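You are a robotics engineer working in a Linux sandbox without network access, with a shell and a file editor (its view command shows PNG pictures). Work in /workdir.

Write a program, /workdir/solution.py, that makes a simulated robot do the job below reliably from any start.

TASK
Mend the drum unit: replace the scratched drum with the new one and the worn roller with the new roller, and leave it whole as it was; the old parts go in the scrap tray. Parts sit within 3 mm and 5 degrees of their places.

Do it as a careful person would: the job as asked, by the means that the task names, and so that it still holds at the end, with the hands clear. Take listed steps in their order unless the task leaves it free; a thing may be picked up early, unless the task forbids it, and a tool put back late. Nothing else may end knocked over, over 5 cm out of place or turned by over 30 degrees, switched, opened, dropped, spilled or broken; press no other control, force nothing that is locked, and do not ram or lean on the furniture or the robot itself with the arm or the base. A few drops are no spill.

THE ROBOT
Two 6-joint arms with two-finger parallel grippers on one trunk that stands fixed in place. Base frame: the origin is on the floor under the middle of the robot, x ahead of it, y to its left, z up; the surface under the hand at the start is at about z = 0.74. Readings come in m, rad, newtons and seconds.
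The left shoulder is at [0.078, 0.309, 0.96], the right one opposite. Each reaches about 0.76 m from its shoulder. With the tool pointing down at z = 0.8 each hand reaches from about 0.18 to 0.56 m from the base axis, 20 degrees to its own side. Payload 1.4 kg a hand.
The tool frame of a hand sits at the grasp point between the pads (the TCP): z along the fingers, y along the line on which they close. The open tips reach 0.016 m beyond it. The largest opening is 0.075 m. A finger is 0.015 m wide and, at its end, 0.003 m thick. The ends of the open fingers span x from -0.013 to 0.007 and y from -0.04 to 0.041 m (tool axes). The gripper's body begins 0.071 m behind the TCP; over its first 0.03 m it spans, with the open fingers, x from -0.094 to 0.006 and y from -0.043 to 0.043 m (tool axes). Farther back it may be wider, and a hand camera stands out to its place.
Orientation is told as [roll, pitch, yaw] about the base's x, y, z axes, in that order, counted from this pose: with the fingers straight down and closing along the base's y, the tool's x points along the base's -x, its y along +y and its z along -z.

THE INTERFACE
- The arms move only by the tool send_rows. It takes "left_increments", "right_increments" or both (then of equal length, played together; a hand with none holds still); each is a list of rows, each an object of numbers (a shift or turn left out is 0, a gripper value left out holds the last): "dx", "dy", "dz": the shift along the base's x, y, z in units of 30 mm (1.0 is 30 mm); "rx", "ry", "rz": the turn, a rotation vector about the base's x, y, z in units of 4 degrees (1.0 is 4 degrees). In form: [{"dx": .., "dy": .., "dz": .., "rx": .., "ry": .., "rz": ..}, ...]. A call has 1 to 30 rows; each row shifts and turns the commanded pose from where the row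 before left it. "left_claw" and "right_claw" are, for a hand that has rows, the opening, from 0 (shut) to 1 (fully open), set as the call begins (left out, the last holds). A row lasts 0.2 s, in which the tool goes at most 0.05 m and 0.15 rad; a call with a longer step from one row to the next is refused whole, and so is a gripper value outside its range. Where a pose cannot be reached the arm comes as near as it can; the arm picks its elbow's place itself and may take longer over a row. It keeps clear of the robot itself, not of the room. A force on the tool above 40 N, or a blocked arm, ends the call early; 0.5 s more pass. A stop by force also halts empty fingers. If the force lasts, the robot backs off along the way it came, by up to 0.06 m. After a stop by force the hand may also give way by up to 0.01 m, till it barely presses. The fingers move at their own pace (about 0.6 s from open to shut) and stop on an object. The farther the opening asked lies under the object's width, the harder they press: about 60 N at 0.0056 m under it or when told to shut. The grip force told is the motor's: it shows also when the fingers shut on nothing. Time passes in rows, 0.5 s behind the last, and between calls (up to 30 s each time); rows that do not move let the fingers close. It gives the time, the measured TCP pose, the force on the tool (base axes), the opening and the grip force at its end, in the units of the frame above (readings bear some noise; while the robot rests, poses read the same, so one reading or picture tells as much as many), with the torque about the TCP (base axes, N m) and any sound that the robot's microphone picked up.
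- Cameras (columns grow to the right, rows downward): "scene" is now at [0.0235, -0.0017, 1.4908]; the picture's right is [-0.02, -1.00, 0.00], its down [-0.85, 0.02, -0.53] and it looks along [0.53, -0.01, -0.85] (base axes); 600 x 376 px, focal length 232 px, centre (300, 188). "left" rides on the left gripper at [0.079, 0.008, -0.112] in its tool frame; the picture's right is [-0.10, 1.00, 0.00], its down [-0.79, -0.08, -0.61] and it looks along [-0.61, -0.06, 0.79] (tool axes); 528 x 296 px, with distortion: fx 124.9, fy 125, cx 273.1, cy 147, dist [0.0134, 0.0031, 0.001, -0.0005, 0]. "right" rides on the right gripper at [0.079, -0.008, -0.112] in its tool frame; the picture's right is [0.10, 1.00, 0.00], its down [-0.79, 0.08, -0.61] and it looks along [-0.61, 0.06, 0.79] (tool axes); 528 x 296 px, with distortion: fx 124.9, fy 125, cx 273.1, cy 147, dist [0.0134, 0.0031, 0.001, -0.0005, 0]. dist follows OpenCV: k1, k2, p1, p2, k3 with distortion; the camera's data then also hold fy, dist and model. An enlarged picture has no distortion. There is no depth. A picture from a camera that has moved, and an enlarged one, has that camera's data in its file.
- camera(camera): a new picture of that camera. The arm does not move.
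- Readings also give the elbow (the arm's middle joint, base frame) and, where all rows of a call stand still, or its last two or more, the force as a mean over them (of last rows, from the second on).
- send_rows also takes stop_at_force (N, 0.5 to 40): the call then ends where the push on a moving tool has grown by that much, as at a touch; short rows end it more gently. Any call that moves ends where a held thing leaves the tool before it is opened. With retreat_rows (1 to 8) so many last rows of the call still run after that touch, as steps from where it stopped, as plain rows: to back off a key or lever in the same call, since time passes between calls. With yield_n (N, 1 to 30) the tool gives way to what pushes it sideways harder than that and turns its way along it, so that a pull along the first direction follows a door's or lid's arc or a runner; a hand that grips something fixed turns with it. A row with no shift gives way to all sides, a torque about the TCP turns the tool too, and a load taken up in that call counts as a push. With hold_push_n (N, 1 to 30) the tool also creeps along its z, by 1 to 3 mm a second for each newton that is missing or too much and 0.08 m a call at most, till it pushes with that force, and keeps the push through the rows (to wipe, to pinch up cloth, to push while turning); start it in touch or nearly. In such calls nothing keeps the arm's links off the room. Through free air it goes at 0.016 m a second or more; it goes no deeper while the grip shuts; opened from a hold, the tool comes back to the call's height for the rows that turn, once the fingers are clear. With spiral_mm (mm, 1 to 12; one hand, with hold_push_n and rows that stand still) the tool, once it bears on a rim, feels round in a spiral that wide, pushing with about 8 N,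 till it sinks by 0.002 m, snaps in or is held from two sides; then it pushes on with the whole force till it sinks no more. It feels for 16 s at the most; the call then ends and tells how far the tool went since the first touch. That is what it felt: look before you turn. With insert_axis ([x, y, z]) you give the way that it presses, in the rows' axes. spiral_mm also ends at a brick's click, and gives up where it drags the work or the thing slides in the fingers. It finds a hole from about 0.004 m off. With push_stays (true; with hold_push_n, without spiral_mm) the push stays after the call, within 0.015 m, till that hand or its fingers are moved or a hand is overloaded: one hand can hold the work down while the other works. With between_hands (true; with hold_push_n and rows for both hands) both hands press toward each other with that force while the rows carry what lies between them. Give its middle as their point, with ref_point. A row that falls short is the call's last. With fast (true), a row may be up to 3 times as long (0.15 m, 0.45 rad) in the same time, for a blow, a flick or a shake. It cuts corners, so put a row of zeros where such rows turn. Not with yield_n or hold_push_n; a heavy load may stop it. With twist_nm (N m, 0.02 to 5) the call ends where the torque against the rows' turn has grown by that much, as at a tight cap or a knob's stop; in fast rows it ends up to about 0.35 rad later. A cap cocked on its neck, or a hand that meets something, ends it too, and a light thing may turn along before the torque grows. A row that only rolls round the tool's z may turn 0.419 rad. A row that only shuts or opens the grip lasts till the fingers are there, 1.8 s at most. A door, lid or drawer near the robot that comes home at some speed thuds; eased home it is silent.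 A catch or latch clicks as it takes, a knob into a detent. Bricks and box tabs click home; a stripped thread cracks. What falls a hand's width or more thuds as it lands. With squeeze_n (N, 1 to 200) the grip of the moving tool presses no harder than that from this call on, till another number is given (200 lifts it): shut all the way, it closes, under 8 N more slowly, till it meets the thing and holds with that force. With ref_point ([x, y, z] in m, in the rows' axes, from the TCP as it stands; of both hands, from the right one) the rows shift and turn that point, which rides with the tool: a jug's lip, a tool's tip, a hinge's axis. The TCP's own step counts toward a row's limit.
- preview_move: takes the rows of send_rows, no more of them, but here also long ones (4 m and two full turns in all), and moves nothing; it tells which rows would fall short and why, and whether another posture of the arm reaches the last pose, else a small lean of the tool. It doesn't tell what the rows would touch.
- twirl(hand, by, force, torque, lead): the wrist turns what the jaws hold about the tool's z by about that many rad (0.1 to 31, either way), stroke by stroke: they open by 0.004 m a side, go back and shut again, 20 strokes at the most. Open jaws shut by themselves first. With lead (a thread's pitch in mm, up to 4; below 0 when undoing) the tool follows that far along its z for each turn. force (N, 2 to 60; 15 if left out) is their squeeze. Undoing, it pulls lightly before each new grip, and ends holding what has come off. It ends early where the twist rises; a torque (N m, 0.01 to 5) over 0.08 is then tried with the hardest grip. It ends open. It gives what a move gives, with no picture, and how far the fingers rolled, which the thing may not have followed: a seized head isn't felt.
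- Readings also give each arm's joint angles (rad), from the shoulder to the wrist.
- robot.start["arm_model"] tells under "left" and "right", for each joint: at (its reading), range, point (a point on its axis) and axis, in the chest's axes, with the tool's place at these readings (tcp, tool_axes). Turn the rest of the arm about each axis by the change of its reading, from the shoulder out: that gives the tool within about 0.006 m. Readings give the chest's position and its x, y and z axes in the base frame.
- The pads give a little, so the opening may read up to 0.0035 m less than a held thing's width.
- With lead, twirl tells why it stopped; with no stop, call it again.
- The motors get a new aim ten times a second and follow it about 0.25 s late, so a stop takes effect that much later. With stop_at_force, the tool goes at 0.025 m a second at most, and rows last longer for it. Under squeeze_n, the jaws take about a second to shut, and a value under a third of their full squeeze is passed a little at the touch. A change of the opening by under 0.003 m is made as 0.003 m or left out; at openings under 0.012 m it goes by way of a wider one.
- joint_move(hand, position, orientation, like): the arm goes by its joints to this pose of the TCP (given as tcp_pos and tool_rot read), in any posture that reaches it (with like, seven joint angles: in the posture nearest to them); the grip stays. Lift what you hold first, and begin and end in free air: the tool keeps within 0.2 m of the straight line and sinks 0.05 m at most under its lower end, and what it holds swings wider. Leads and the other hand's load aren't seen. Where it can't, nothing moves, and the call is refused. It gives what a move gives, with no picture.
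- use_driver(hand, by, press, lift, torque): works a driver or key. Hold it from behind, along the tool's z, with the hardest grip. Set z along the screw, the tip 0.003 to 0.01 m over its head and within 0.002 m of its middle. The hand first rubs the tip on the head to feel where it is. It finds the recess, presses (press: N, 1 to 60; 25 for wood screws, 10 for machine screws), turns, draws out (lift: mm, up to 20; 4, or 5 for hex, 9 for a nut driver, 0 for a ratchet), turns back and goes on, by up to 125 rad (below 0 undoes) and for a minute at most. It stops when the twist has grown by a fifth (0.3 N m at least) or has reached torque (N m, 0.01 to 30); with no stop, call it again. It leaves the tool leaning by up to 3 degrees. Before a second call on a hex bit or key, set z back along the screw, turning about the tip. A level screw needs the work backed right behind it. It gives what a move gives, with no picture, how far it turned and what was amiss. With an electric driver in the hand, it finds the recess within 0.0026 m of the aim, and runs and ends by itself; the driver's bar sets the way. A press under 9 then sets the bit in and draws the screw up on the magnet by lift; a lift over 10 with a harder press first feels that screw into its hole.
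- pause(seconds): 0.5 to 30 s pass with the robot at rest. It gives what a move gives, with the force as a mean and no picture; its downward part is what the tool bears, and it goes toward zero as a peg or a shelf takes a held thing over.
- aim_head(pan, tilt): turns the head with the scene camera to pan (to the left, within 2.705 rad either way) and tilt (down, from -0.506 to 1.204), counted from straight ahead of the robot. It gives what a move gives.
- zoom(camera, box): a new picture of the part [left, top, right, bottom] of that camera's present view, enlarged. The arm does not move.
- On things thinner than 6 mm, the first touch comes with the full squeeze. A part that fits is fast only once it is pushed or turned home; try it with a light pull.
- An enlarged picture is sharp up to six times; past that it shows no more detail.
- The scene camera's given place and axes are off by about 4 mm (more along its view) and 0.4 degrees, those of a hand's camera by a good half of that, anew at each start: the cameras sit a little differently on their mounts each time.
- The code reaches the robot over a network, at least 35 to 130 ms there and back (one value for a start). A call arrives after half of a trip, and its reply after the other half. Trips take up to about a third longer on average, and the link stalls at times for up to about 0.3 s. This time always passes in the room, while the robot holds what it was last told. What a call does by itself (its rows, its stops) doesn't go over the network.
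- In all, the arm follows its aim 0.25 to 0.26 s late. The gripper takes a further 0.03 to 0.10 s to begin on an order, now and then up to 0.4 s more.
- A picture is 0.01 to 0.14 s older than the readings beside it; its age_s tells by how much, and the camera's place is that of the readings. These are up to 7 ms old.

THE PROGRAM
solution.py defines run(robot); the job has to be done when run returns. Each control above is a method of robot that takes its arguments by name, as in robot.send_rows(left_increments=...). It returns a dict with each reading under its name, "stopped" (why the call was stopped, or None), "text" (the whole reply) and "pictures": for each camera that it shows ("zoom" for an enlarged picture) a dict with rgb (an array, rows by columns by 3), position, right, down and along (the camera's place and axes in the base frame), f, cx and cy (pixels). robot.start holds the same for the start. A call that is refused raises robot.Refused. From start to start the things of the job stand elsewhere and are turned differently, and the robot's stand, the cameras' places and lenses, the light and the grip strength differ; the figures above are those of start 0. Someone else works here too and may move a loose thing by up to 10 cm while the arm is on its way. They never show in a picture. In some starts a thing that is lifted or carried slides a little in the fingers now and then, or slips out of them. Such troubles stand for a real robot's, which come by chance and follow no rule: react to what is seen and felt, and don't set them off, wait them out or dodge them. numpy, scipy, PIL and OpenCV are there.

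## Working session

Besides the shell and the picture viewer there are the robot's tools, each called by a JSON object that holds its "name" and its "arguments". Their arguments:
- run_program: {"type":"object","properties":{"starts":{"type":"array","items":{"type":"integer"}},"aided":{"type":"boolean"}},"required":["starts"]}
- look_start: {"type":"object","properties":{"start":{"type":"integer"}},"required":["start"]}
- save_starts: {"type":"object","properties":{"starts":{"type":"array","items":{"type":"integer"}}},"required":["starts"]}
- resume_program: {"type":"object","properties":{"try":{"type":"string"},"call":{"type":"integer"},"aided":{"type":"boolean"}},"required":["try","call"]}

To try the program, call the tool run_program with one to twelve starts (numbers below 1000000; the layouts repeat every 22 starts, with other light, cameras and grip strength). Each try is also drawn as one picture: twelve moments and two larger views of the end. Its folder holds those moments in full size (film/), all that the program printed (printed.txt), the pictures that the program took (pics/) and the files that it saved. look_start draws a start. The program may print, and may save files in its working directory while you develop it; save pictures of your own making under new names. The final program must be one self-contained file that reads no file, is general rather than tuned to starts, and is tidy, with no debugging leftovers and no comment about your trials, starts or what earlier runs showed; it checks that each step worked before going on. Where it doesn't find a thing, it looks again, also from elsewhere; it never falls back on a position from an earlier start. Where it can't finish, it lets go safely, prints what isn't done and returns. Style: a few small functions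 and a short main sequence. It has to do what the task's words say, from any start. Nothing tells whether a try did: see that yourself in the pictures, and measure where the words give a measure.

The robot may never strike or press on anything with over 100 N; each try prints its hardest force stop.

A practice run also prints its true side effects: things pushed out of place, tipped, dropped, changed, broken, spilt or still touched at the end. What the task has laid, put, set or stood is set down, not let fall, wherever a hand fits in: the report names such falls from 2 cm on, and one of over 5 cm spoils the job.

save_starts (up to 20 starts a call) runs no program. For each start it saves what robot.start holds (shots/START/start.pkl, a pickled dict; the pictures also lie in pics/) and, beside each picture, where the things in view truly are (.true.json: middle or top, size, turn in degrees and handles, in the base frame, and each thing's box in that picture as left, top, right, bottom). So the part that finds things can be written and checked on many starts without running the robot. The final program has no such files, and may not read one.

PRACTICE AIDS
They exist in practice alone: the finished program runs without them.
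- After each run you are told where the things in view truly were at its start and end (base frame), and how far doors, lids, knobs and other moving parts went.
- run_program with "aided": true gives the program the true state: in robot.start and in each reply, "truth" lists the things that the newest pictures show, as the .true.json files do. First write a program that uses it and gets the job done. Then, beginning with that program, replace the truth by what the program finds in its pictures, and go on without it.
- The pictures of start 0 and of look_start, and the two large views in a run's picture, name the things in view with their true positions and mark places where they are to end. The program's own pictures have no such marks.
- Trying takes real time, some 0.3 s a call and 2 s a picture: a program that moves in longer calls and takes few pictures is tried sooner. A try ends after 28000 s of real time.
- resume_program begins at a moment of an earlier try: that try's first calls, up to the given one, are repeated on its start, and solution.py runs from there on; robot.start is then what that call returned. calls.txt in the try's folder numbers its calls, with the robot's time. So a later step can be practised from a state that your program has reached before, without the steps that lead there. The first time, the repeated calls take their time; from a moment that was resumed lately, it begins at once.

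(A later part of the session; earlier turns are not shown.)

View /workdir/v/m0.png

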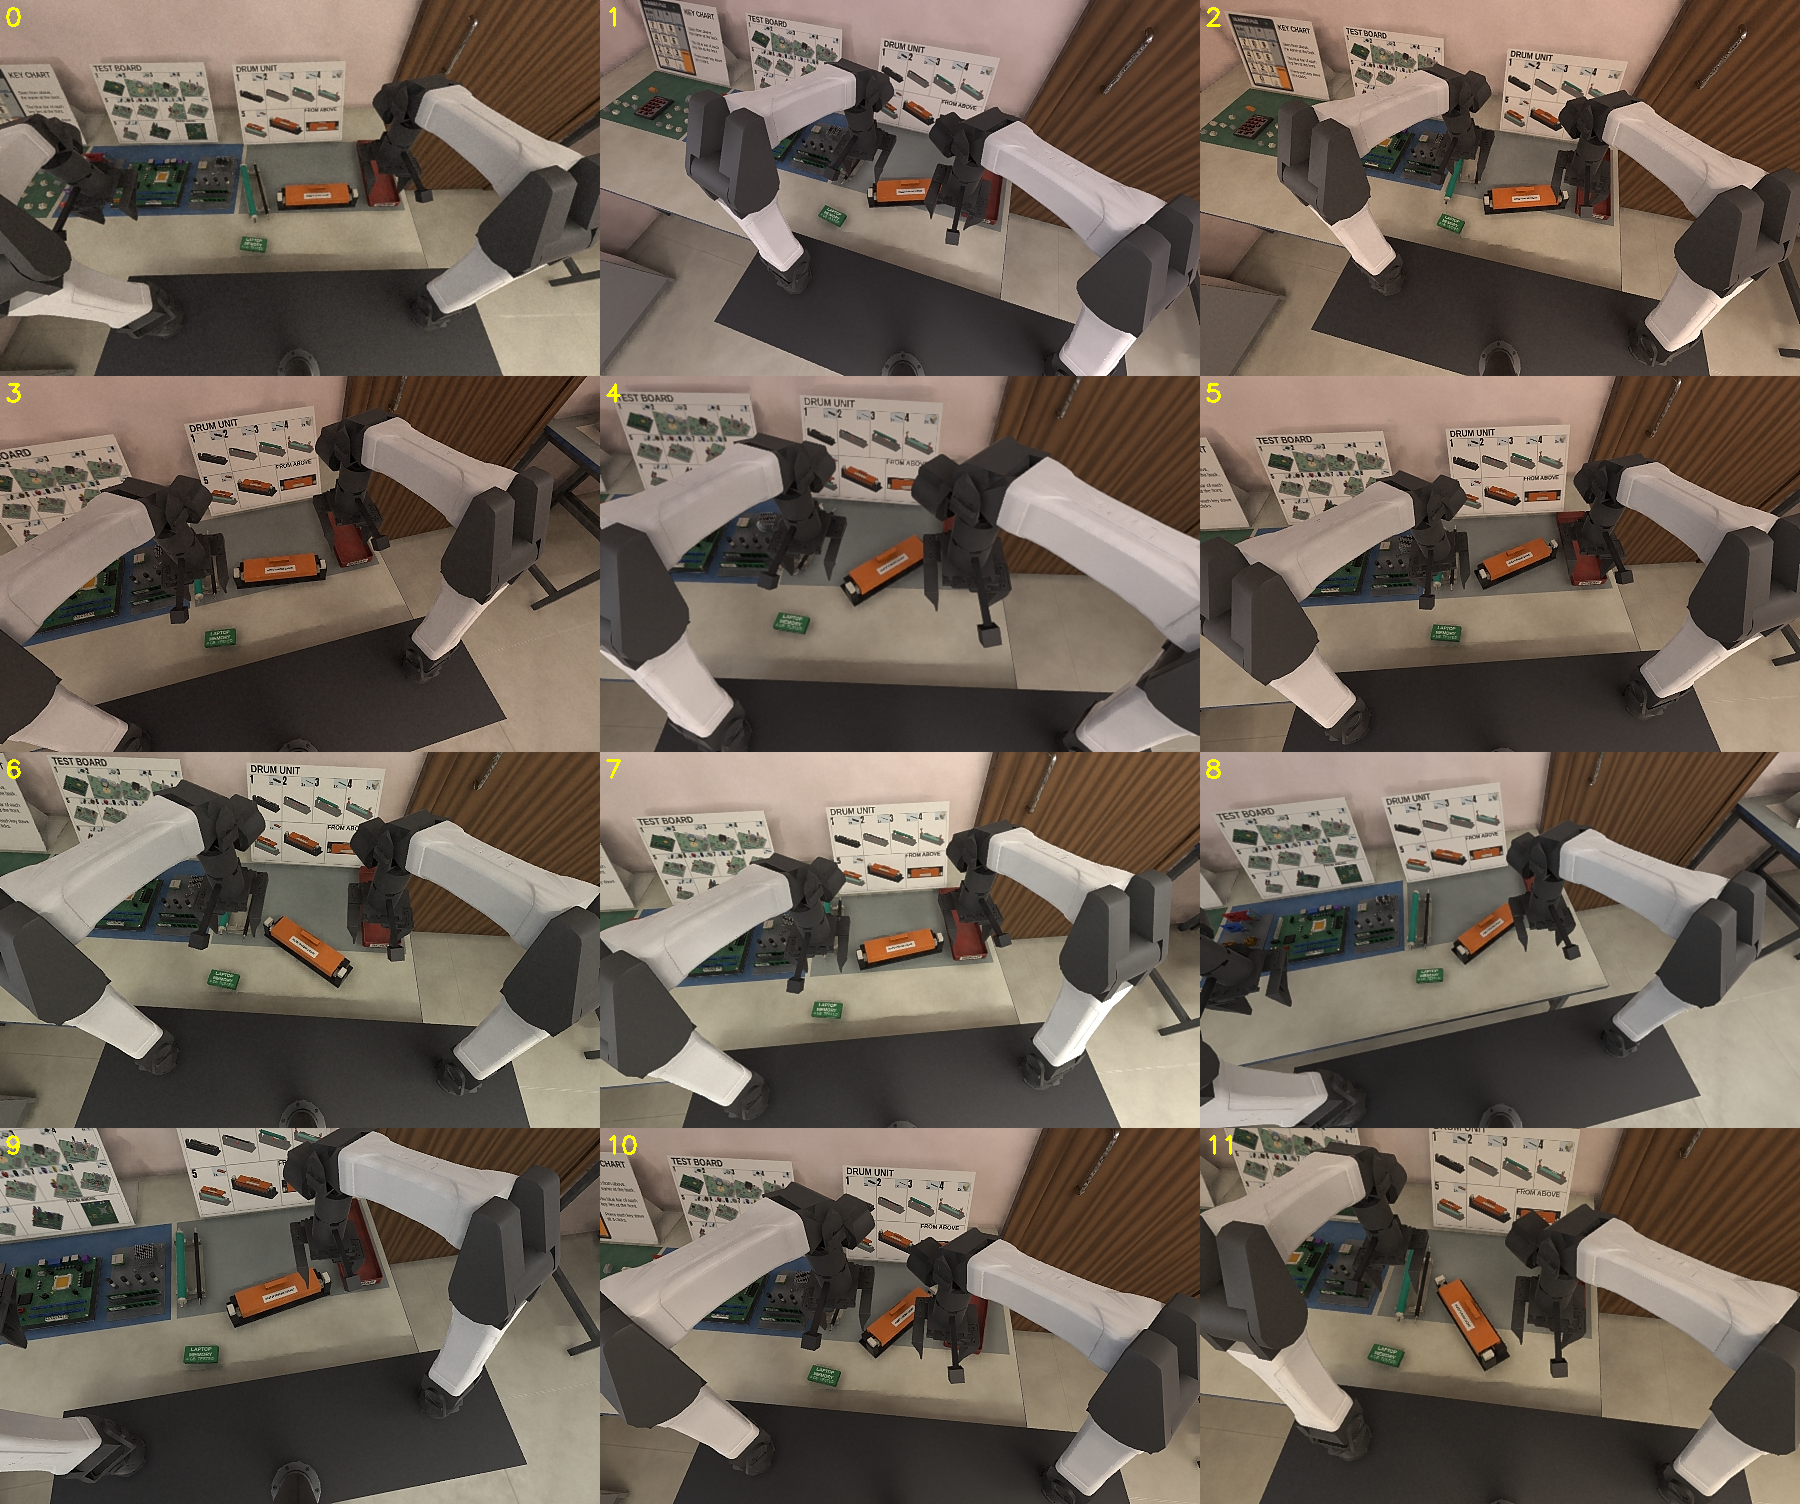

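View /workdir/v/m1.png

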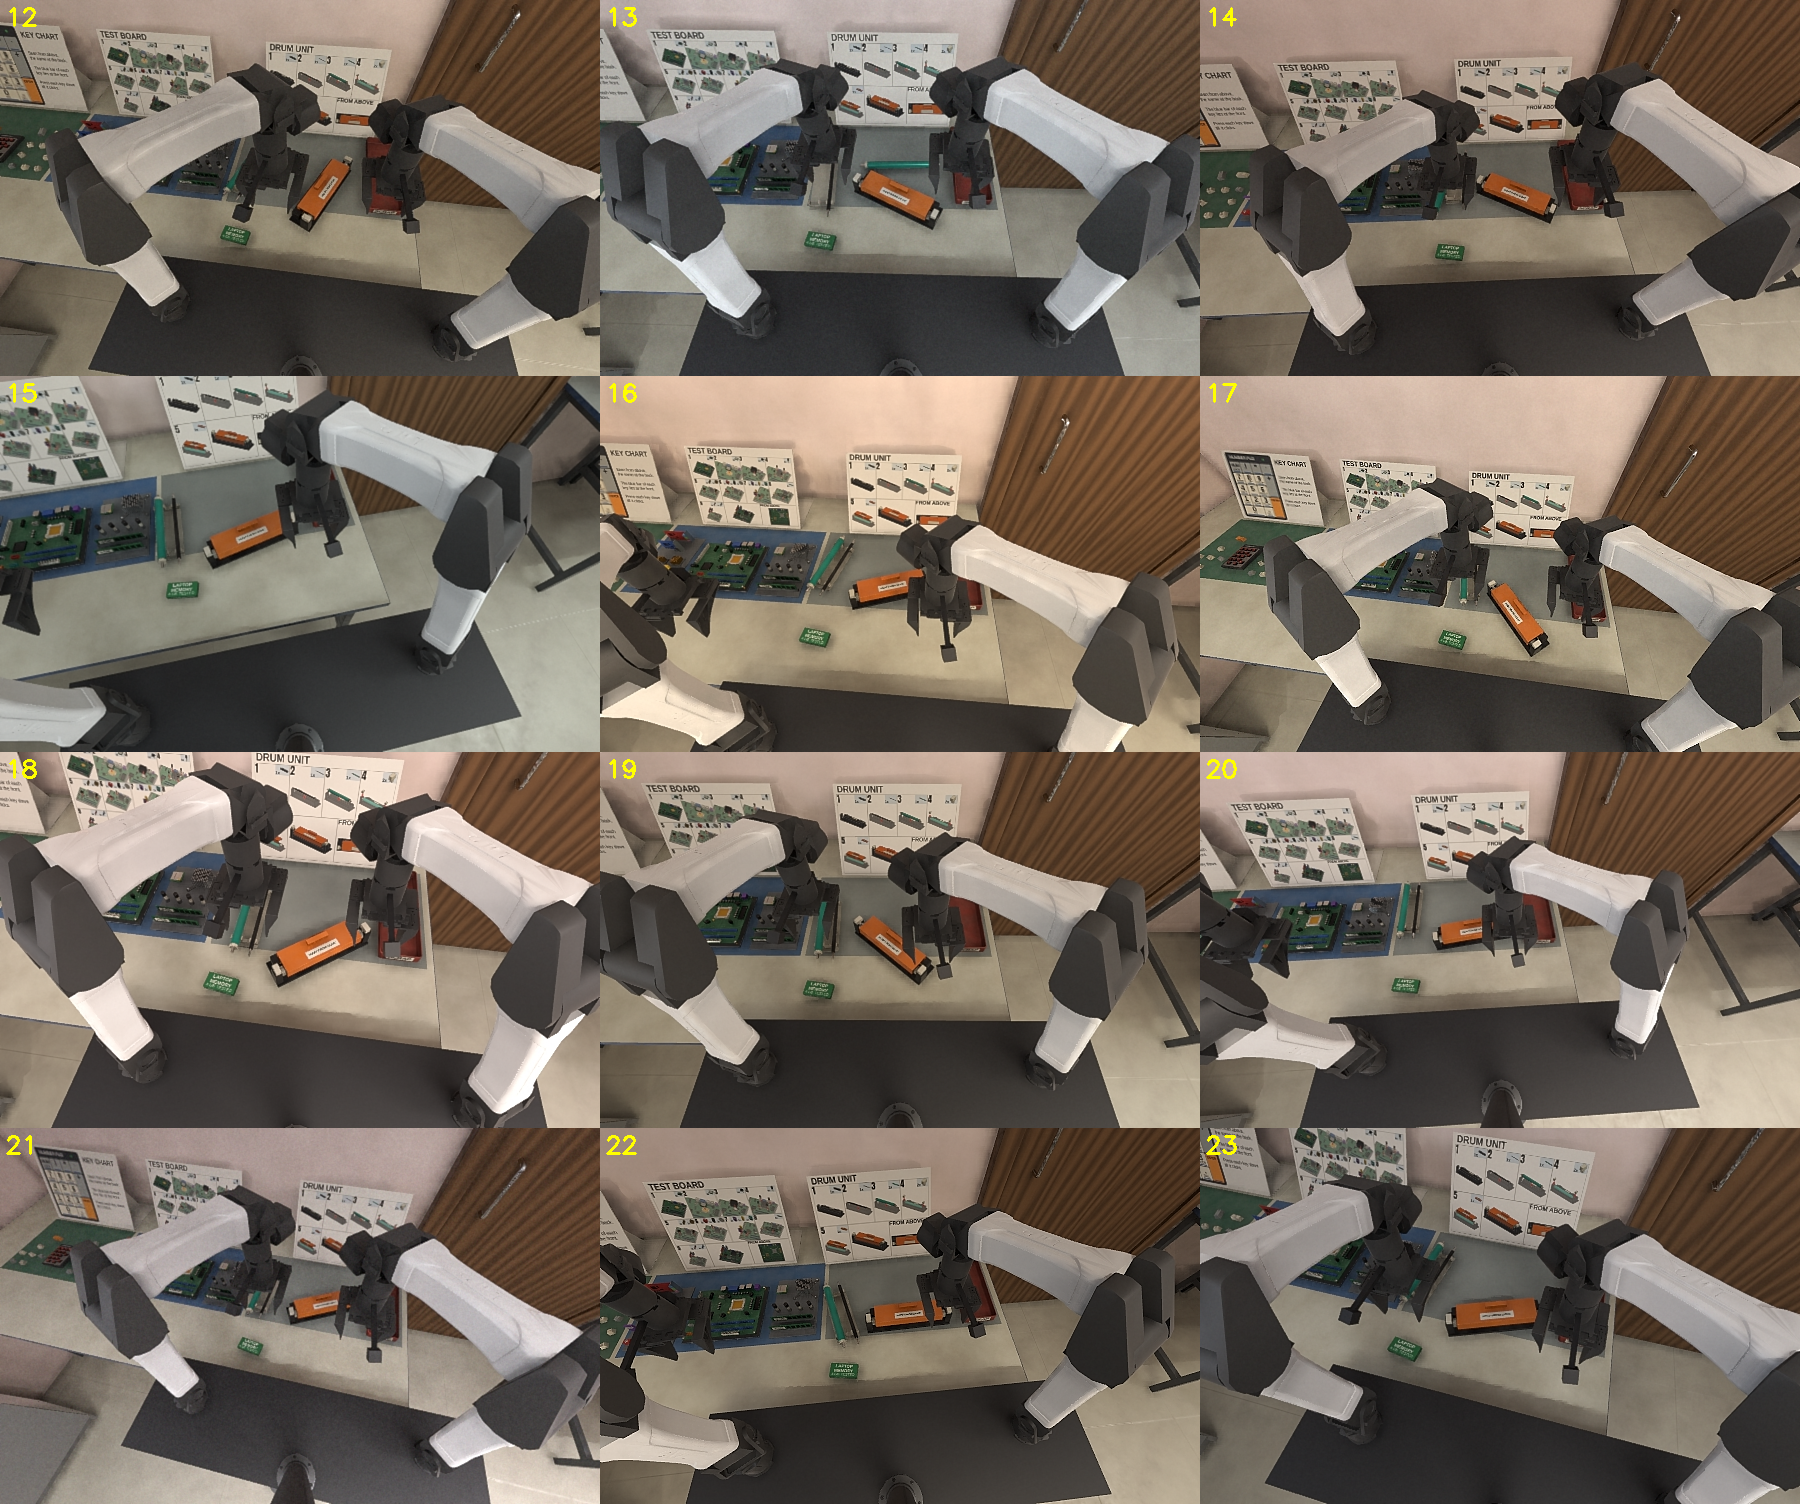

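```bash
cd /workdir; cat > solution.py <<'E'
import numpy as np, cv2
def sv(n,r,k='zoom'):
    p=r['pictures'][k]; cv2.imwrite(n+'.png',p['rgb'][...,::-1]); print(n,{a:b for a,b in p.items() if a!='rgb'},p['rgb'].shape)
def run(robot):
    print([m for m in dir(robot) if not m.startswith('_')])
    print(robot.start.keys())
    sv('sheet',robot.zoom(camera='scene',box=[228,56,352,146]))
    sv('sheet1',robot.zoom(camera='scene',box=[230,68,295,108]))
    sv('sheet2',robot.zoom(camera='scene',box=[285,68,350,108]))
    sv('sheet3',robot.zoom(camera='scene',box=[230,103,295,143]))
    sv('sheet4',robot.zoom(camera='scene',box=[285,103,350,143]))
    sv('unit',robot.zoom(camera='scene',box=[270,165,370,227]))
    sv('rest',robot.zoom(camera='scene',box=[200,155,310,227]))
    r=robot.zoom(camera='scene',box=[330,135,450,215]); sv('tray',r)
    print(r['text'])
    print(r.keys())
E
```

```text
(no output)
```

{"name": "run_program", "arguments": {"starts": [0], "aided": true}}

```text
start 0: the program ran to its end; ended at 1 s after 8 calls; force stops 0; side effects: none; picture: runs/003_start0/film.png
truly, at the start (base frame, m): drum housing middle [0.441, -0.073, 0.77], turned -88.0 degrees; new roller middle [0.486, 0.13, 0.758], turned 15.0 degrees; new drum middle [0.474, 0.173, 0.764], turned 15.0 degrees; drum guard middle [0.436, -0.073, 0.796], turned -88.0 degrees; bearing clip middle [0.418, 0.055, 0.802], turned -88.0 degrees; bearing clip middle [0.425, -0.201, 0.802], turned -88.0 degrees; scratched drum middle [0.422, -0.073, 0.784], turned -88.0 degrees; scrap top [0.555, -0.313, 0.744], turned -90.0 degrees; memory card middle [0.435, 0.312, 0.761], turned -90.0 degrees; memory card middle [0.47, 0.312, 0.761], turned -90.0 degrees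; push pin middle [0.512, 0.369, 0.766], turned 90.0 degrees; push pin middle [0.512, 0.331, 0.766], turned 90.0 degrees; push pin middle [0.512, 0.293, 0.766], turned 90.0 degrees; main board middle [0.52, 0.54, 0.759], turned -90.0 degrees; scrap tray middle [0.555, -0.313, 0.756], turned -90.0 degrees; push pin middle [0.512, 0.255, 0.766], turned 90.0 degrees
truly, at the end (base frame, m): drum housing middle [0.441, -0.073, 0.77], turned -88.0 degrees; new roller middle [0.486, 0.13, 0.758], turned 15.0 degrees; new drum middle [0.474, 0.173, 0.764], turned 15.0 degrees; drum guard middle [0.436, -0.073, 0.796], turned -88.0 degrees; bearing clip middle [0.418, 0.055, 0.802], turned -88.0 degrees; bearing clip middle [0.425, -0.201, 0.802], turned -88.0 degrees; scratched drum middle [0.422, -0.073, 0.784], turned -88.0 degrees; scrap top [0.555, -0.313, 0.744], turned -90.0 degrees; memory card middle [0.435, 0.312, 0.761], turned -90.0 degrees; memory card middle [0.47, 0.312, 0.761], turned -90.0 degrees; push pin middle [0.512, 0.369, 0.766], turned 90.0 degrees; push pin middle [0.512, 0.331, 0.766], turned 90.0 degrees; push pin middle [0.512, 0.293, 0.766], turned 90.0 degrees; main board middle [0.52, 0.54, 0.759], turned -90.0 degrees; scrap tray middle [0.555, -0.313, 0.756], turned -90.0 degrees; push pin middle [0.512, 0.255, 0.766], turned 90.0 degrees
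t_finger_force', 'left_joint angles', 'left_elbow', 'right_tcp_pos', 'right_tool_rot', 'right_wrist_force', 'right_torque', 'right_finger_gap', 'right_finger_force', 'right_joint angles', 'right_elbow', 'chest position', 'chest axes', 'head pan, tilt', 'truth', 'pictures', 'arm_model'])
sheet {'position': array([ 0.0235, -0.0017,  1.4908]), 'right': array([-0.024 , -0.9997,  0.    ]), 'down': array([-0.8487,  0.0203, -0.5286]), 'along': array([ 0.5284, -0.0127, -0.8489]), 'f': 967.3, 'cx': 341.8, 'cy': 551.5, 'age_s': 0.022} (376, 600, 3)
sheet1 {'position': array([ 0.0235, -0.0017,  1.4908]), 'right': array([-0.024 , -0.9997,  0.    ]), 'down': array([-0.8487,  0.0203, -0.5286]), 'along': array([ 0.5284, -0.0127, -0.8489]), 'f': 2137.3, 'cx': 646.2, 'cy': 1111.1, 'age_s': 0.026} (376, 600, 3)
sheet2 {'position': array([ 0.0235, -0.0017,  1.4908]), 'right': array([-0.024 , -0.9997,  0.    ]), 'down': array([-0.8487,  0.0203, -0.5286]), 'along': array([ 0.5284, -0.0127, -0.8489]), 'f': 2137.3, 'cx': 138.5, 'cy': 1111.1, 'age_s': 0.029} (376, 600, 3)
sheet3 {'position': array([ 0.0235, -0.0017,  1.4908]), 'right': array([-0.024 , -0.9997,  0.    ]), 'down': array([-0.8487,  0.0203, -0.5286]), 'along': array([ 0.5284, -0.0127, -0.8489]), 'f': 2137.3, 'cx': 646.2, 'cy': 788.0, 'age_s': 0.033} (376, 600, 3)
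sheet4 {'position': array([ 0.0235, -0.0017,  1.4908]), 'right': array([-0.024 , -0.9997,  0.    ]), 'down': array([-0.8487,  0.0203, -0.5286]), 'along': array([ 0.5284, -0.0127, -0.8489]), 'f': 2137.3, 'cx': 138.5, 'cy': 788.0, 'age_s': 0.046} (376, 600, 3)
unit {'position': array([ 0.0235, -0.0017,  1.4908]), 'right': array([-0.024 , -0.9997,  0.    ]), 'down': array([-0.8487,  0.0203, -0.5286]), 'along': array([ 0.5284, -0.0127, -0.8489]), 'f': 1389.2, 'cx': 180.0, 'cy': 140.0, 'age_s': 0.05} (376, 600, 3)
rest {'position': array([ 0.0235, -0.0017,  1.4908]), 'right': array([-0.024 , -0.9997,  0.    ]), 'down': array([-0.8487,  0.0203, -0.5286]), 'along': array([ 0.5284, -0.0127, -0.8489]), 'f': 1209.1, 'cx': 535.0, 'cy': 172.3, 'age_s': 0.03} (376, 600, 3)
tray {'position': array([ 0.0235, -0.0017,  1.4908]), 'right': array([-0.024 , -0.9997,  0.    ]), 'down': array([-0.8487,  0.0203, -0.5286]), 'along': array([ 0.5284, -0.0127, -0.8489]), 'f': 1088.2, 'cx': -123.0, 'cy': 249.1, 'age_s': 0.043} (376, 600, 3)
4.70 times; it has an f, cx and cy of its own
dict_keys(['stopped', 'text', '4.70 times; it has an f, cx and cy of its own', 'truth', 'pictures'])
```

```bash
cd /workdir; ls -R runs/003_start0; cat runs/003_start0/calls.txt; head -3 runs/003_start0/printed.txt | cut -c1-600; cat > tile.py <<'E'
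import sys,cv2,numpy as np
def tile(files,out,cols=2,scale=1.0,label=True):
    ims=[]
    for f in files:
        im=cv2.imread(f) if isinstance(f,str) else f
        if scale!=1: im=cv2.resize(im,None,fx=scale,fy=scale,interpolation=cv2.INTER_CUBIC if scale>1 else cv2.INTER_AREA)
        if label and isinstance(f,str): cv2.putText(im,f.split('/')[-1][:-4],(3,14),0,0.5,(0,255,255),1)
        ims.append(im)
    H=max(i.shape[0] for i in ims);W=max(i.shape[1] for i in ims)
    rows=(len(ims)+cols-1)//cols
    m=np.zeros((rows*H,cols*W,3),np.uint8)
    for k,i in enumerate(ims): m[k//cols*H:k//cols*H+i.shape[0],k%cols*W:k%cols*W+i.shape[1]]=i
    cv2.imwrite(out,m)
if __name__=='__main__':
    tile(sys.argv[4:],sys.argv[1],int(sys.argv[2]),float(sys.argv[3]))
E
cd runs/003_start0; python3 ../../tile.py ../../v/a.png 2 1.4 sheet1.png sheet2.png sheet3.png sheet4.png;  python3 ../../tile.py ../../v/b.png 2 1.4 sheet.png unit.png rest.png tray.png
```

```text
runs/003_start0:
calls.txt
film
film.png
pics
printed.txt
rest.png
sheet.png
sheet1.png
sheet2.png
sheet3.png
sheet4.png
solution.py
tray.png
unit.png

runs/003_start0/film:
00_0s.png
01_0s.png
02_0s.png
03_0s.png
04_0s.png
05_0s.png
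06_1s.png
07_1s.png
08_1s.png
09_1s.png
10_1s.png
11_1s.png

runs/003_start0/pics:
000_left.json
000_left.png
000_right.json
000_right.png
000_scene.json
000_scene.png
001_zoom.json
001_zoom.png
002_zoom.json
002_zoom.png
003_zoom.json
003_zoom.png
004_zoom.json
004_zoom.png
005_zoom.json
005_zoom.png
006_zoom.json
006_zoom.png
007_zoom.json
007_zoom.png
008_zoom.json
008_zoom.png
1 0.1 s zoom
2 0.1 s zoom
3 0.2 s zoom
4 0.3 s zoom
5 0.3 s zoom
6 0.4 s zoom
7 0.5 s zoom
8 0.6 s zoom
['Refused', 'start']
dict_keys(['stopped', 'text', 'clock', 'left_tcp_pos', 'left_tool_rot', 'left_wrist_force', 'left_torque', 'left_finger_gap', 'left_finger_force', 'left_joint angles', 'left_elbow', 'right_tcp_pos', 'right_tool_rot', 'right_wrist_force', 'right_torque', 'right_finger_gap', 'right_finger_force', 'right_joint angles', 'right_elbow', 'chest position', 'chest axes', 'head pan, tilt', 'truth', 'pictures', 'arm_model'])
sheet {'position': array([ 0.0235, -0.0017,  1.4908]), 'right': array([-0.024 , -0.9997,  0.    ]), 'down': array([-0.8487,  0.0203, -0.5286]), 'along': array([ 0.5284, -0.0127, -0.8489]), 'f': 967.3, 'cx': 341.8, 'cy': 551.5, 'age_s': 0.022} (376, 600, 3)
```

View /workdir/v/a.png

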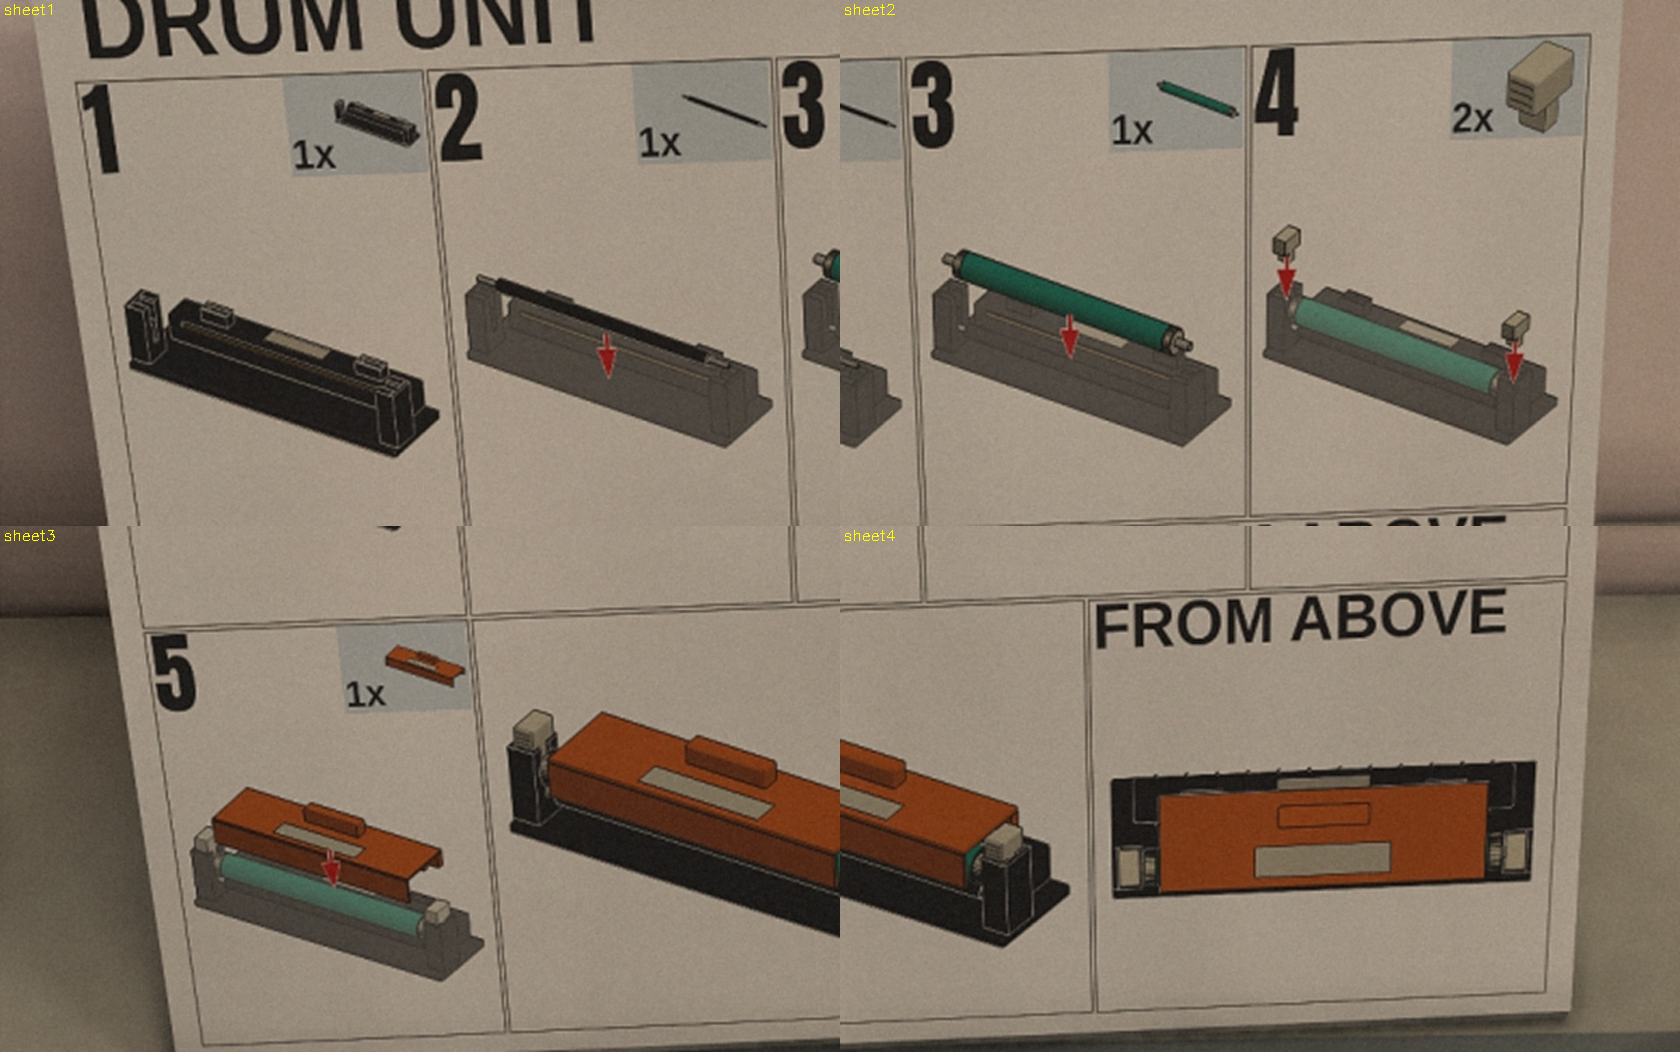

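View /workdir/v/b.png

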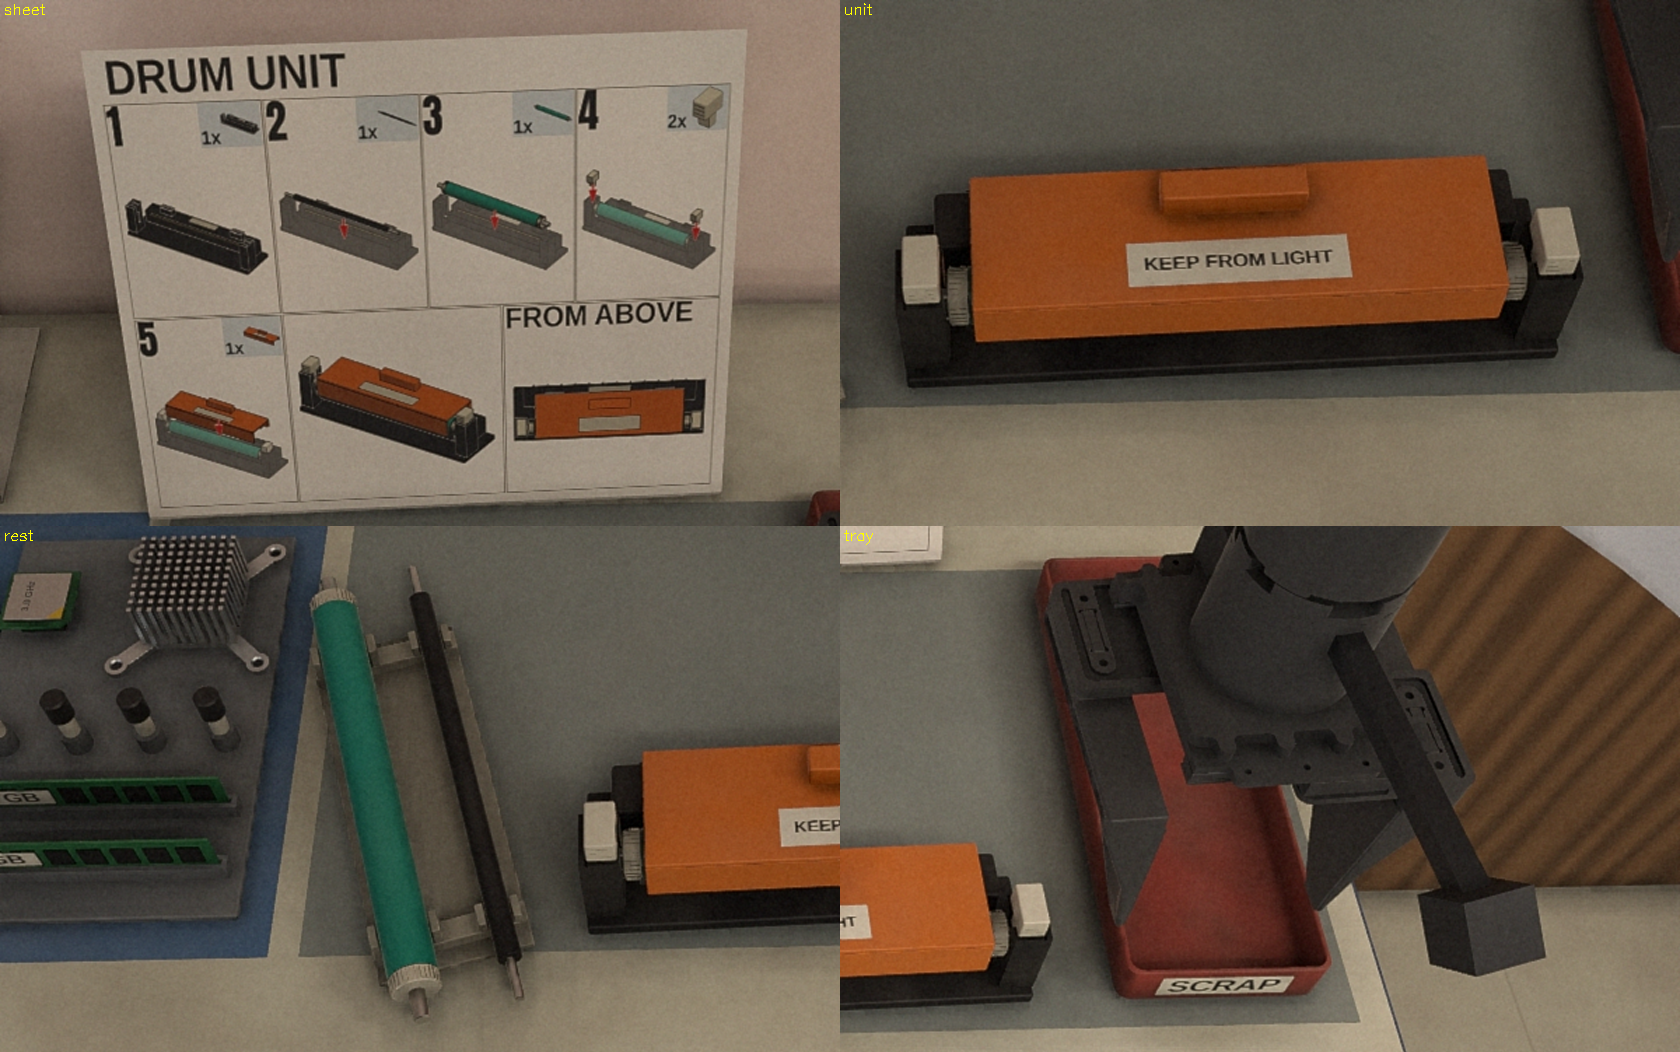

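```bash
cd /workdir; cat > lib0.py <<'E'
import numpy as np, cv2, pickle, time
from scipy.spatial.transform import Rotation as Rot
np.set_printoptions(precision=4,suppress=True,linewidth=200)
R0=np.diag([-1.,1,-1])
def rpy(r,p,y): return Rot.from_euler('xyz',[r,p,y],degrees=True).as_matrix()@R0
def torpy(R): return Rot.from_matrix(R@R0).as_euler('xyz',degrees=True)
class Bot:
    def __init__(s,robot):
        s.r=robot; s.last=robot.start; s.n=0; s.log=[]
        s.cmd={h:s.pose(h) for h in('left','right')}
    def pose(s,h):
        return np.array(s.last[h+'_tcp_pos']),Rot.from_euler('xyz',s.last[h+'_tool_rot']).as_matrix()@R0
    def take(s,r):
        if 'clock' in r: s.last=r
        return r
    def show(s,h,tag=''):
        p,R=s.pose(h); l=s.last
        print(tag,h,'t',l['clock'],'p',p,'rpy',torpy(R).round(1),'err',((p-s.cmd[h][0])*1000).round(1),np.degrees(Rot.from_matrix(R@s.cmd[h][1].T).as_rotvec()).round(1),'F',l[h+'_wrist_force'],'gap',l[h+'_finger_gap'],l[h+'_finger_force'],'q',l[h+'_joint angles'],l['stopped'], list(l.get('pictures',{}).keys()),l.get('sound',''))
    def move(s,h,p=None,R=None,claw=None,step=0.04,still=0,**kw):
        p0,Ra=s.cmd[h]
        p=p0 if p is None else np.array(p,float); R=Ra if R is None else R
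        d=p-p0; w=Rot.from_matrix(R@Ra.T).as_rotvec()
        n=int(max(1,np.ceil(np.linalg.norm(d)/step),np.ceil(np.linalg.norm(w)/0.14)))
        row=dict(zip(['dx','dy','dz','rx','ry','rz'],map(float,np.r_[d/n/0.03,np.degrees(w)/n/4])))
        rows=[row]*n+[{'dx':0.}]*still
        while rows:
            a={h+'_increments':rows[:30]}; rows=rows[30:]
            if claw is not None: a[h+'_claw']=float(claw)
            r=s.take(s.r.send_rows(**a,**kw))
        s.cmd[h]=(p,R)
        s.show(h)
        return r
    def pic(s,cam,name,box=None):
        r=s.r.camera(camera=cam) if box is None else s.r.zoom(camera=cam,box=[int(b) for b in box])
        p=dict(r['pictures'][cam if box is None else 'zoom'])
        p['state']={k:v for k,v in s.last.items() if k not in('pictures','text')}; p['truth']=r.get('truth'); p['cam']=cam
        cv2.imwrite(name+'.png',p['rgb'][...,::-1]); pickle.dump(p,open(name+'.pkl','wb'))
        return p
E
cat > e.py <<'E'
def run(robot):
    b=Bot(robot); h='right'
    t=time.time()
    r=b.move(h); print(r['text']); print(r.keys(), time.time()-t)
    b.move(h); b.move(h)
    b.move(h,[0.36,-0.2,0.95]); b.move(h)
    b.move(h,[0.42,-0.073,0.90]); b.move(h)
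    b.pic(h,'a0'); b.pic(h,'a1',[150,20,400,180])
    b.move(h,[0.422,-0.2,0.85],rpy(0,0,0)); b.move(h)
    b.pic(h,'b0'); b.pic(h,'b1',[220,70,330,150]); b.pic('scene','b2',[300,130,420,220])
    b.move(h,[0.45,-0.073,0.87],rpy(0,0,90)); b.move(h)
    b.pic(h,'c0'); b.pic(h,'c1',[170,10,370,150]); b.pic('scene','c2',[250,110,420,220])
    b.move(h,[0.45,-0.2,0.85],rpy(0,0,90)); b.move(h)
    b.pic(h,'d0'); b.pic(h,'d1',[200,70,350,170]); b.pic('scene','d2')
    b.move(h,claw=0); b.pic(h,'e0');b.pic(h,'e1',[220,90,330,170])
    print(robot.preview_move(right_increments=[{'rz':15.}])['text'])
E
cat lib0.py e.py > solution.py
```

```text
(no output)
```

{"name": "run_program", "arguments": {"starts": [0], "aided": true}}

```text
start 0: the program ran to its end; ended at 16 s after 28 calls; force stops 0; side effects: none; picture: runs/004_start0/film.png
truly, at the start (base frame, m): drum housing middle [0.441, -0.073, 0.77], turned -88.0 degrees; new roller middle [0.486, 0.13, 0.758], turned 15.0 degrees; new drum middle [0.474, 0.173, 0.764], turned 15.0 degrees; drum guard middle [0.436, -0.073, 0.796], turned -88.0 degrees; bearing clip middle [0.418, 0.055, 0.802], turned -88.0 degrees; bearing clip middle [0.425, -0.201, 0.802], turned -88.0 degrees; scratched drum middle [0.422, -0.073, 0.784], turned -88.0 degrees; scrap top [0.555, -0.313, 0.744], turned -90.0 degrees; memory card middle [0.435, 0.312, 0.761], turned -90.0 degrees; memory card middle [0.47, 0.312, 0.761], turned -90.0 degrees; push pin middle [0.512, 0.369, 0.766], turned 90.0 degrees; push pin middle [0.512, 0.331, 0.766], turned 90.0 degrees; push pin middle [0.512, 0.293, 0.766], turned 90.0 degrees; main board middle [0.52, 0.54, 0.759], turned -90.0 degrees; scrap tray middle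 [0.555, -0.313, 0.756], turned -90.0 degrees; push pin middle [0.512, 0.255, 0.766], turned 90.0 degrees
truly, at the end (base frame, m): drum housing middle [0.441, -0.073, 0.77], turned -88.0 degrees; new roller middle [0.486, 0.13, 0.758], turned 15.0 degrees; new drum middle [0.474, 0.173, 0.764], turned 15.0 degrees; drum guard middle [0.436, -0.073, 0.796], turned -88.0 degrees; bearing clip middle [0.418, 0.055, 0.802], turned -88.0 degrees; bearing clip middle [0.425, -0.201, 0.802], turned -88.0 degrees; scratched drum middle [0.422, -0.073, 0.784], turned -88.0 degrees; scrap top [0.555, -0.313, 0.744], turned -90.0 degrees; scrap tray middle [0.555, -0.313, 0.756], turned -90.0 degrees; memory card middle [0.435, 0.312, 0.761], turned -90.0 degrees; memory card middle [0.47, 0.312, 0.761], turned -90.0 degrees; push pin middle [0.512, 0.369, 0.766], turned 90.0 degrees; main board middle [0.52, 0.54, 0.759], turned -90.0 degrees; cooler holder middle [0.53, 0.312, 0.749], turned -90.0 degrees; memory carton middle [0.275, 0.14, 0.748], turned -98.0 degrees; roller rest middle [0.479, 0.154, 0.752], turned 15.0 degrees
0.3253 -0.2232  0.9941] rpy [0.2 0.  0.2] err [-0.1  0.1  0. ] [0. 0. 0.] F [0.4, 0.3, -0.1] gap 0.075 0.1 q [0.243, 0.178, 0.0, 1.576, 1.388, 1.567, 0.239] None [] 
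 right t 3.3 p [ 0.3592 -0.2007  0.9488] rpy [0.2 0.1 0.3] err [-0.8 -0.7 -1.2] [-0.   0.1  0.1] F [-4.9, -1.6, -1.2] gap 0.075 0.0 q [0.281, 0.332, 0.0, 1.562, 1.248, 1.567, 0.276] None [] 
 right t 4.0 p [ 0.3592 -0.2007  0.9486] rpy [0.2 0.1 0.3] err [-0.8 -0.7 -1.4] [-0.   0.1  0.1] F [-3.6, -1.4, -1.1] gap 0.075 0.1 q [0.281, 0.333, 0.0, 1.562, 1.25, 1.567, 0.276] None [] 
 right t 5.4 p [ 0.4213 -0.0717  0.8997] rpy [0.5 0.  0.3] err [ 1.3  1.3 -0.3] [0.3 0.  0.1] F [-6.1, -3.5, -1.0] gap 0.075 0.0 q [0.51, 0.815, 0.0, 0.998, 1.323, 1.564, 0.506] None [] 
 right t 6.2 p [ 0.4213 -0.0719  0.8993] rpy [0.5 0.  0.3] err [ 1.3  1.1 -0.7] [0.3 0.  0.1] F [0.0, 0.7, 0.7] gap 0.075 0.0 q [0.51, 0.815, 0.0, 1.002, 1.321, 1.564, 0.504] None [] 
 right t 7.7 p [ 0.4239 -0.1985  0.8501] rpy [0.2 0.1 0. ] err [1.9 1.5 0.1] [ 0.2  0.1 -0. ] F [5.1, 1.7, -1.4] gap 0.075 0.0 q [0.243, 0.656, 0.0, 1.473, 1.014, 1.567, 0.243] None [] 
 right t 8.4 p [ 0.4228 -0.1989  0.8497] rpy [ 0.1  0.2 -0. ] err [ 0.8  1.1 -0.3] [ 0.1  0.2 -0. ] F [2.7, 0.8, 0.2] gap 0.075 0.0 q [0.243, 0.654, 0.0, 1.477, 1.014, 1.567, 0.243] None [] 
 right t 11.7 p [ 0.4513 -0.0727  0.871 ] rpy [-0.1 -0.2 89.4] err [1.3 0.3 1. ] [ 0.2 -0.1 -0.6] F [-7.9, -5.2, -0.9] gap 0.075 0.1 q [0.606, 0.881, 0.0, 0.995, 1.26, 1.569, -0.955] None [] 
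 right t 12.5 p [ 0.4508 -0.0724  0.871 ] rpy [ 0.  -0.1 89.6] err [0.8 0.6 1. ] [ 0.1 -0.  -0.4] F [1.9, 0.3, 0.2] gap 0.075 0.1 q [0.607, 0.883, 0.0, 0.991, 1.265, 1.569, -0.956] None [] 
 right t 14.1 p [ 0.4475 -0.2031  0.8497] rpy [ 0.1  0.1 89.6] err [-2.5 -3.1 -0.3] [-0.1  0.1 -0.4] F [5.3, 1.9, -1.4] gap 0.075 0.1 q [0.349, 0.628, 0.0, 1.52, 0.995, 1.571, -1.215] None [] 
 right t 14.9 p [ 0.4474 -0.2032  0.8493] rpy [ 0.2  0.1 89.6] err [-2.6 -3.2 -0.7] [-0.1  0.2 -0.4] F [2.6, 1.1, 0.2] gap 0.075 0.2 q [0.349, 0.63, 0.0, 1.52, 0.995, 1.573, -1.215] None [] 
 right t 16.3 p [ 0.4473 -0.2025  0.8491] rpy [ 0.2 -0.1 89.8] err [-2.7 -2.5 -0.9] [ 0.1  0.2 -0.2] F [1.4, 0.7, -1.0] gap 0.0 45.4 q [0.349, 0.628, 0.0, 1.522, 0.993, 1.567, -1.218] None [] 
right hand would fall short: row 1 (row 1: joint 6 at its end (1 is at the shoulder); short by 0.002 m and 0.209 rad; no clear posture reaches the last pose from here; it does with the tool turned by [-0.506, -0.14, 0.0] rad about the base axes)
```

```bash
cd /workdir/runs/004_start0; head -32 printed.txt; cat calls.txt | head -30;  python3 ../../tile.py ../../v/a.png 3 1.0 a0.png a1.png b0.png b1.png b2.png c0.png c1.png c2.png d0.png d1.png e0.png e1.png
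```

```text
 right t 0.8 p [ 0.3253 -0.2232  0.9941] rpy [0.2 0.  0.2] err [-0.1  0.1  0. ] [0. 0. 0.] F [0.5, 0.2, 1.1] gap 0.075 0.0 q [0.243, 0.178, 0.0, 1.576, 1.388, 1.567, 0.239] None [] 
clock: 0.8
left_tcp_pos: [0.2778, 0.4364, 0.9634]
left_tool_rot: [0.01, -0.001, 0.005]
left_wrist_force: [0.1, 0.0, -0.6]
left_mean force: [-0.23, -0.29, -0.24]
left_torque: [-0.02, -0.02, 0.02]
left_finger_gap: 0.075
left_finger_force: 0.1
left_joint angles: [-0.476, 0.086, 0.0, 1.803, 1.248, 1.58, -0.473]
left_elbow: [0.0981, 0.319, 1.2229]
right_tcp_pos: [0.3253, -0.2232, 0.9941]
right_tool_rot: [0.004, 0.0, 0.004]
right_wrist_force: [0.5, 0.2, 1.1]
right_mean force: [-0.12, 0.34, 0.28]
right_torque: [0.0, 0.03, 0.0]
right_finger_gap: 0.075
right_finger_force: 0.0
right_joint angles: [0.243, 0.178, 0.0, 1.576, 1.388, 1.567, 0.239]
right_elbow: [0.1251, -0.284, 1.22]
right joints allow a turn about the tool's z of: [1.92, -2.443]
chest position: [0.0002, -0.0002, 0.9601]
chest axes: [[1.0, 0.0, 0.0], [0.0, 1.0, 0.0], [0.0, 0.0, 1.0]]
head pan, tilt: [-0.024, 1.014]
dict_keys(['stopped', 'text', 'clock', 'left_tcp_pos', 'left_tool_rot', 'left_wrist_force', 'left_mean force', 'left_torque', 'left_finger_gap', 'left_finger_force', 'left_joint angles', 'left_elbow', 'right_tcp_pos', 'right_tool_rot', 'right_wrist_force', 'right_mean force', 'right_torque', 'right_finger_gap', 'right_finger_force', 'right_joint angles', 'right_elbow', "right joints allow a turn about the tool's z of", 'chest position', 'chest axes', 'head pan, tilt', 'truth', 'pictures']) 0.5322840213775635
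 right t 1.5 p [ 0.3253 -0.2232  0.9941] rpy [0.2 0.  0.2] err [-0.1  0.1  0. ] [0. 0. 0.] F [-0.6, -0.2, 1.0] gap 0.075 0.0 q [0.243, 0.178, 0.0, 1.576, 1.388, 1.567, 0.239] None [] 
 right t 2.3 p [ 0.3253 -0.2232  0.9941] rpy [0.2 0.  0.2] err [-0.1  0.1  0. ] [0. 0. 0.] F [0.4, 0.3, -0.1] gap 0.075 0.1 q [0.243, 0.178, 0.0, 1.576, 1.388, 1.567, 0.239] None [] 
 right t 3.3 p [ 0.3592 -0.2007  0.9488] rpy [0.2 0.1 0.3] err [-0.8 -0.7 -1.2] [-0.   0.1  0.1] F [-4.9, -1.6, -1.2] gap 0.075 0.0 q [0.281, 0.332, 0.0, 1.562, 1.248, 1.567, 0.276] None [] 
 right t 4.0 p [ 0.3592 -0.2007  0.9486] rpy [0.2 0.1 0.3] err [-0.8 -0.7 -1.4] [-0.   0.1  0.1] F [-3.6, -1.4, -1.1] gap 0.075 0.1 q [0.281, 0.333, 0.0, 1.562, 1.25, 1.567, 0.276] None [] 
 right t 5.4 p [ 0.4213 -0.0717  0.8997] rpy [0.5 0.  0.3] err [ 1.3  1.3 -0.3] [0.3 0.  0.1] F [-6.1, -3.5, -1.0] gap 0.075 0.0 q [0.51, 0.815, 0.0, 0.998, 1.323, 1.564, 0.506] None [] 
 right t 6.2 p [ 0.4213 -0.0719  0.8993] rpy [0.5 0.  0.3] err [ 1.3  1.1 -0.7] [0.3 0.  0.1] F [0.0, 0.7, 0.7] gap 0.075 0.0 q [0.51, 0.815, 0.0, 1.002, 1.321, 1.564, 0.504] None [] 
 right t 7.7 p [ 0.4239 -0.1985  0.8501] rpy [0.2 0.1 0. ] err [1.9 1.5 0.1] [ 0.2  0.1 -0. ] F [5.1, 1.7, -1.4] gap 0.075 0.0 q [0.243, 0.656, 0.0, 1.473, 1.014, 1.567, 0.243] None [] 
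1 0.8 s send_rows
2 1.5 s send_rows
3 2.3 s send_rows
4 3.3 s send_rows
5 4.0 s send_rows
6 5.4 s send_rows
7 6.2 s send_rows
8 6.2 s camera
9 6.3 s zoom
10 7.7 s send_rows
11 8.4 s send_rows
12 8.5 s camera
13 8.6 s zoom
14 8.6 s zoom
15 11.7 s send_rows
16 12.5 s send_rows
17 12.6 s camera
18 12.6 s zoom
19 12.7 s zoom
20 14.1 s send_rows
21 14.9 s send_rows
22 14.9 s camera
23 15.0 s zoom
24 15.1 s camera
25 16.3 s send_rows
26 16.3 s camera
27 16.4 s zoom
28 16.5 s preview_move
```

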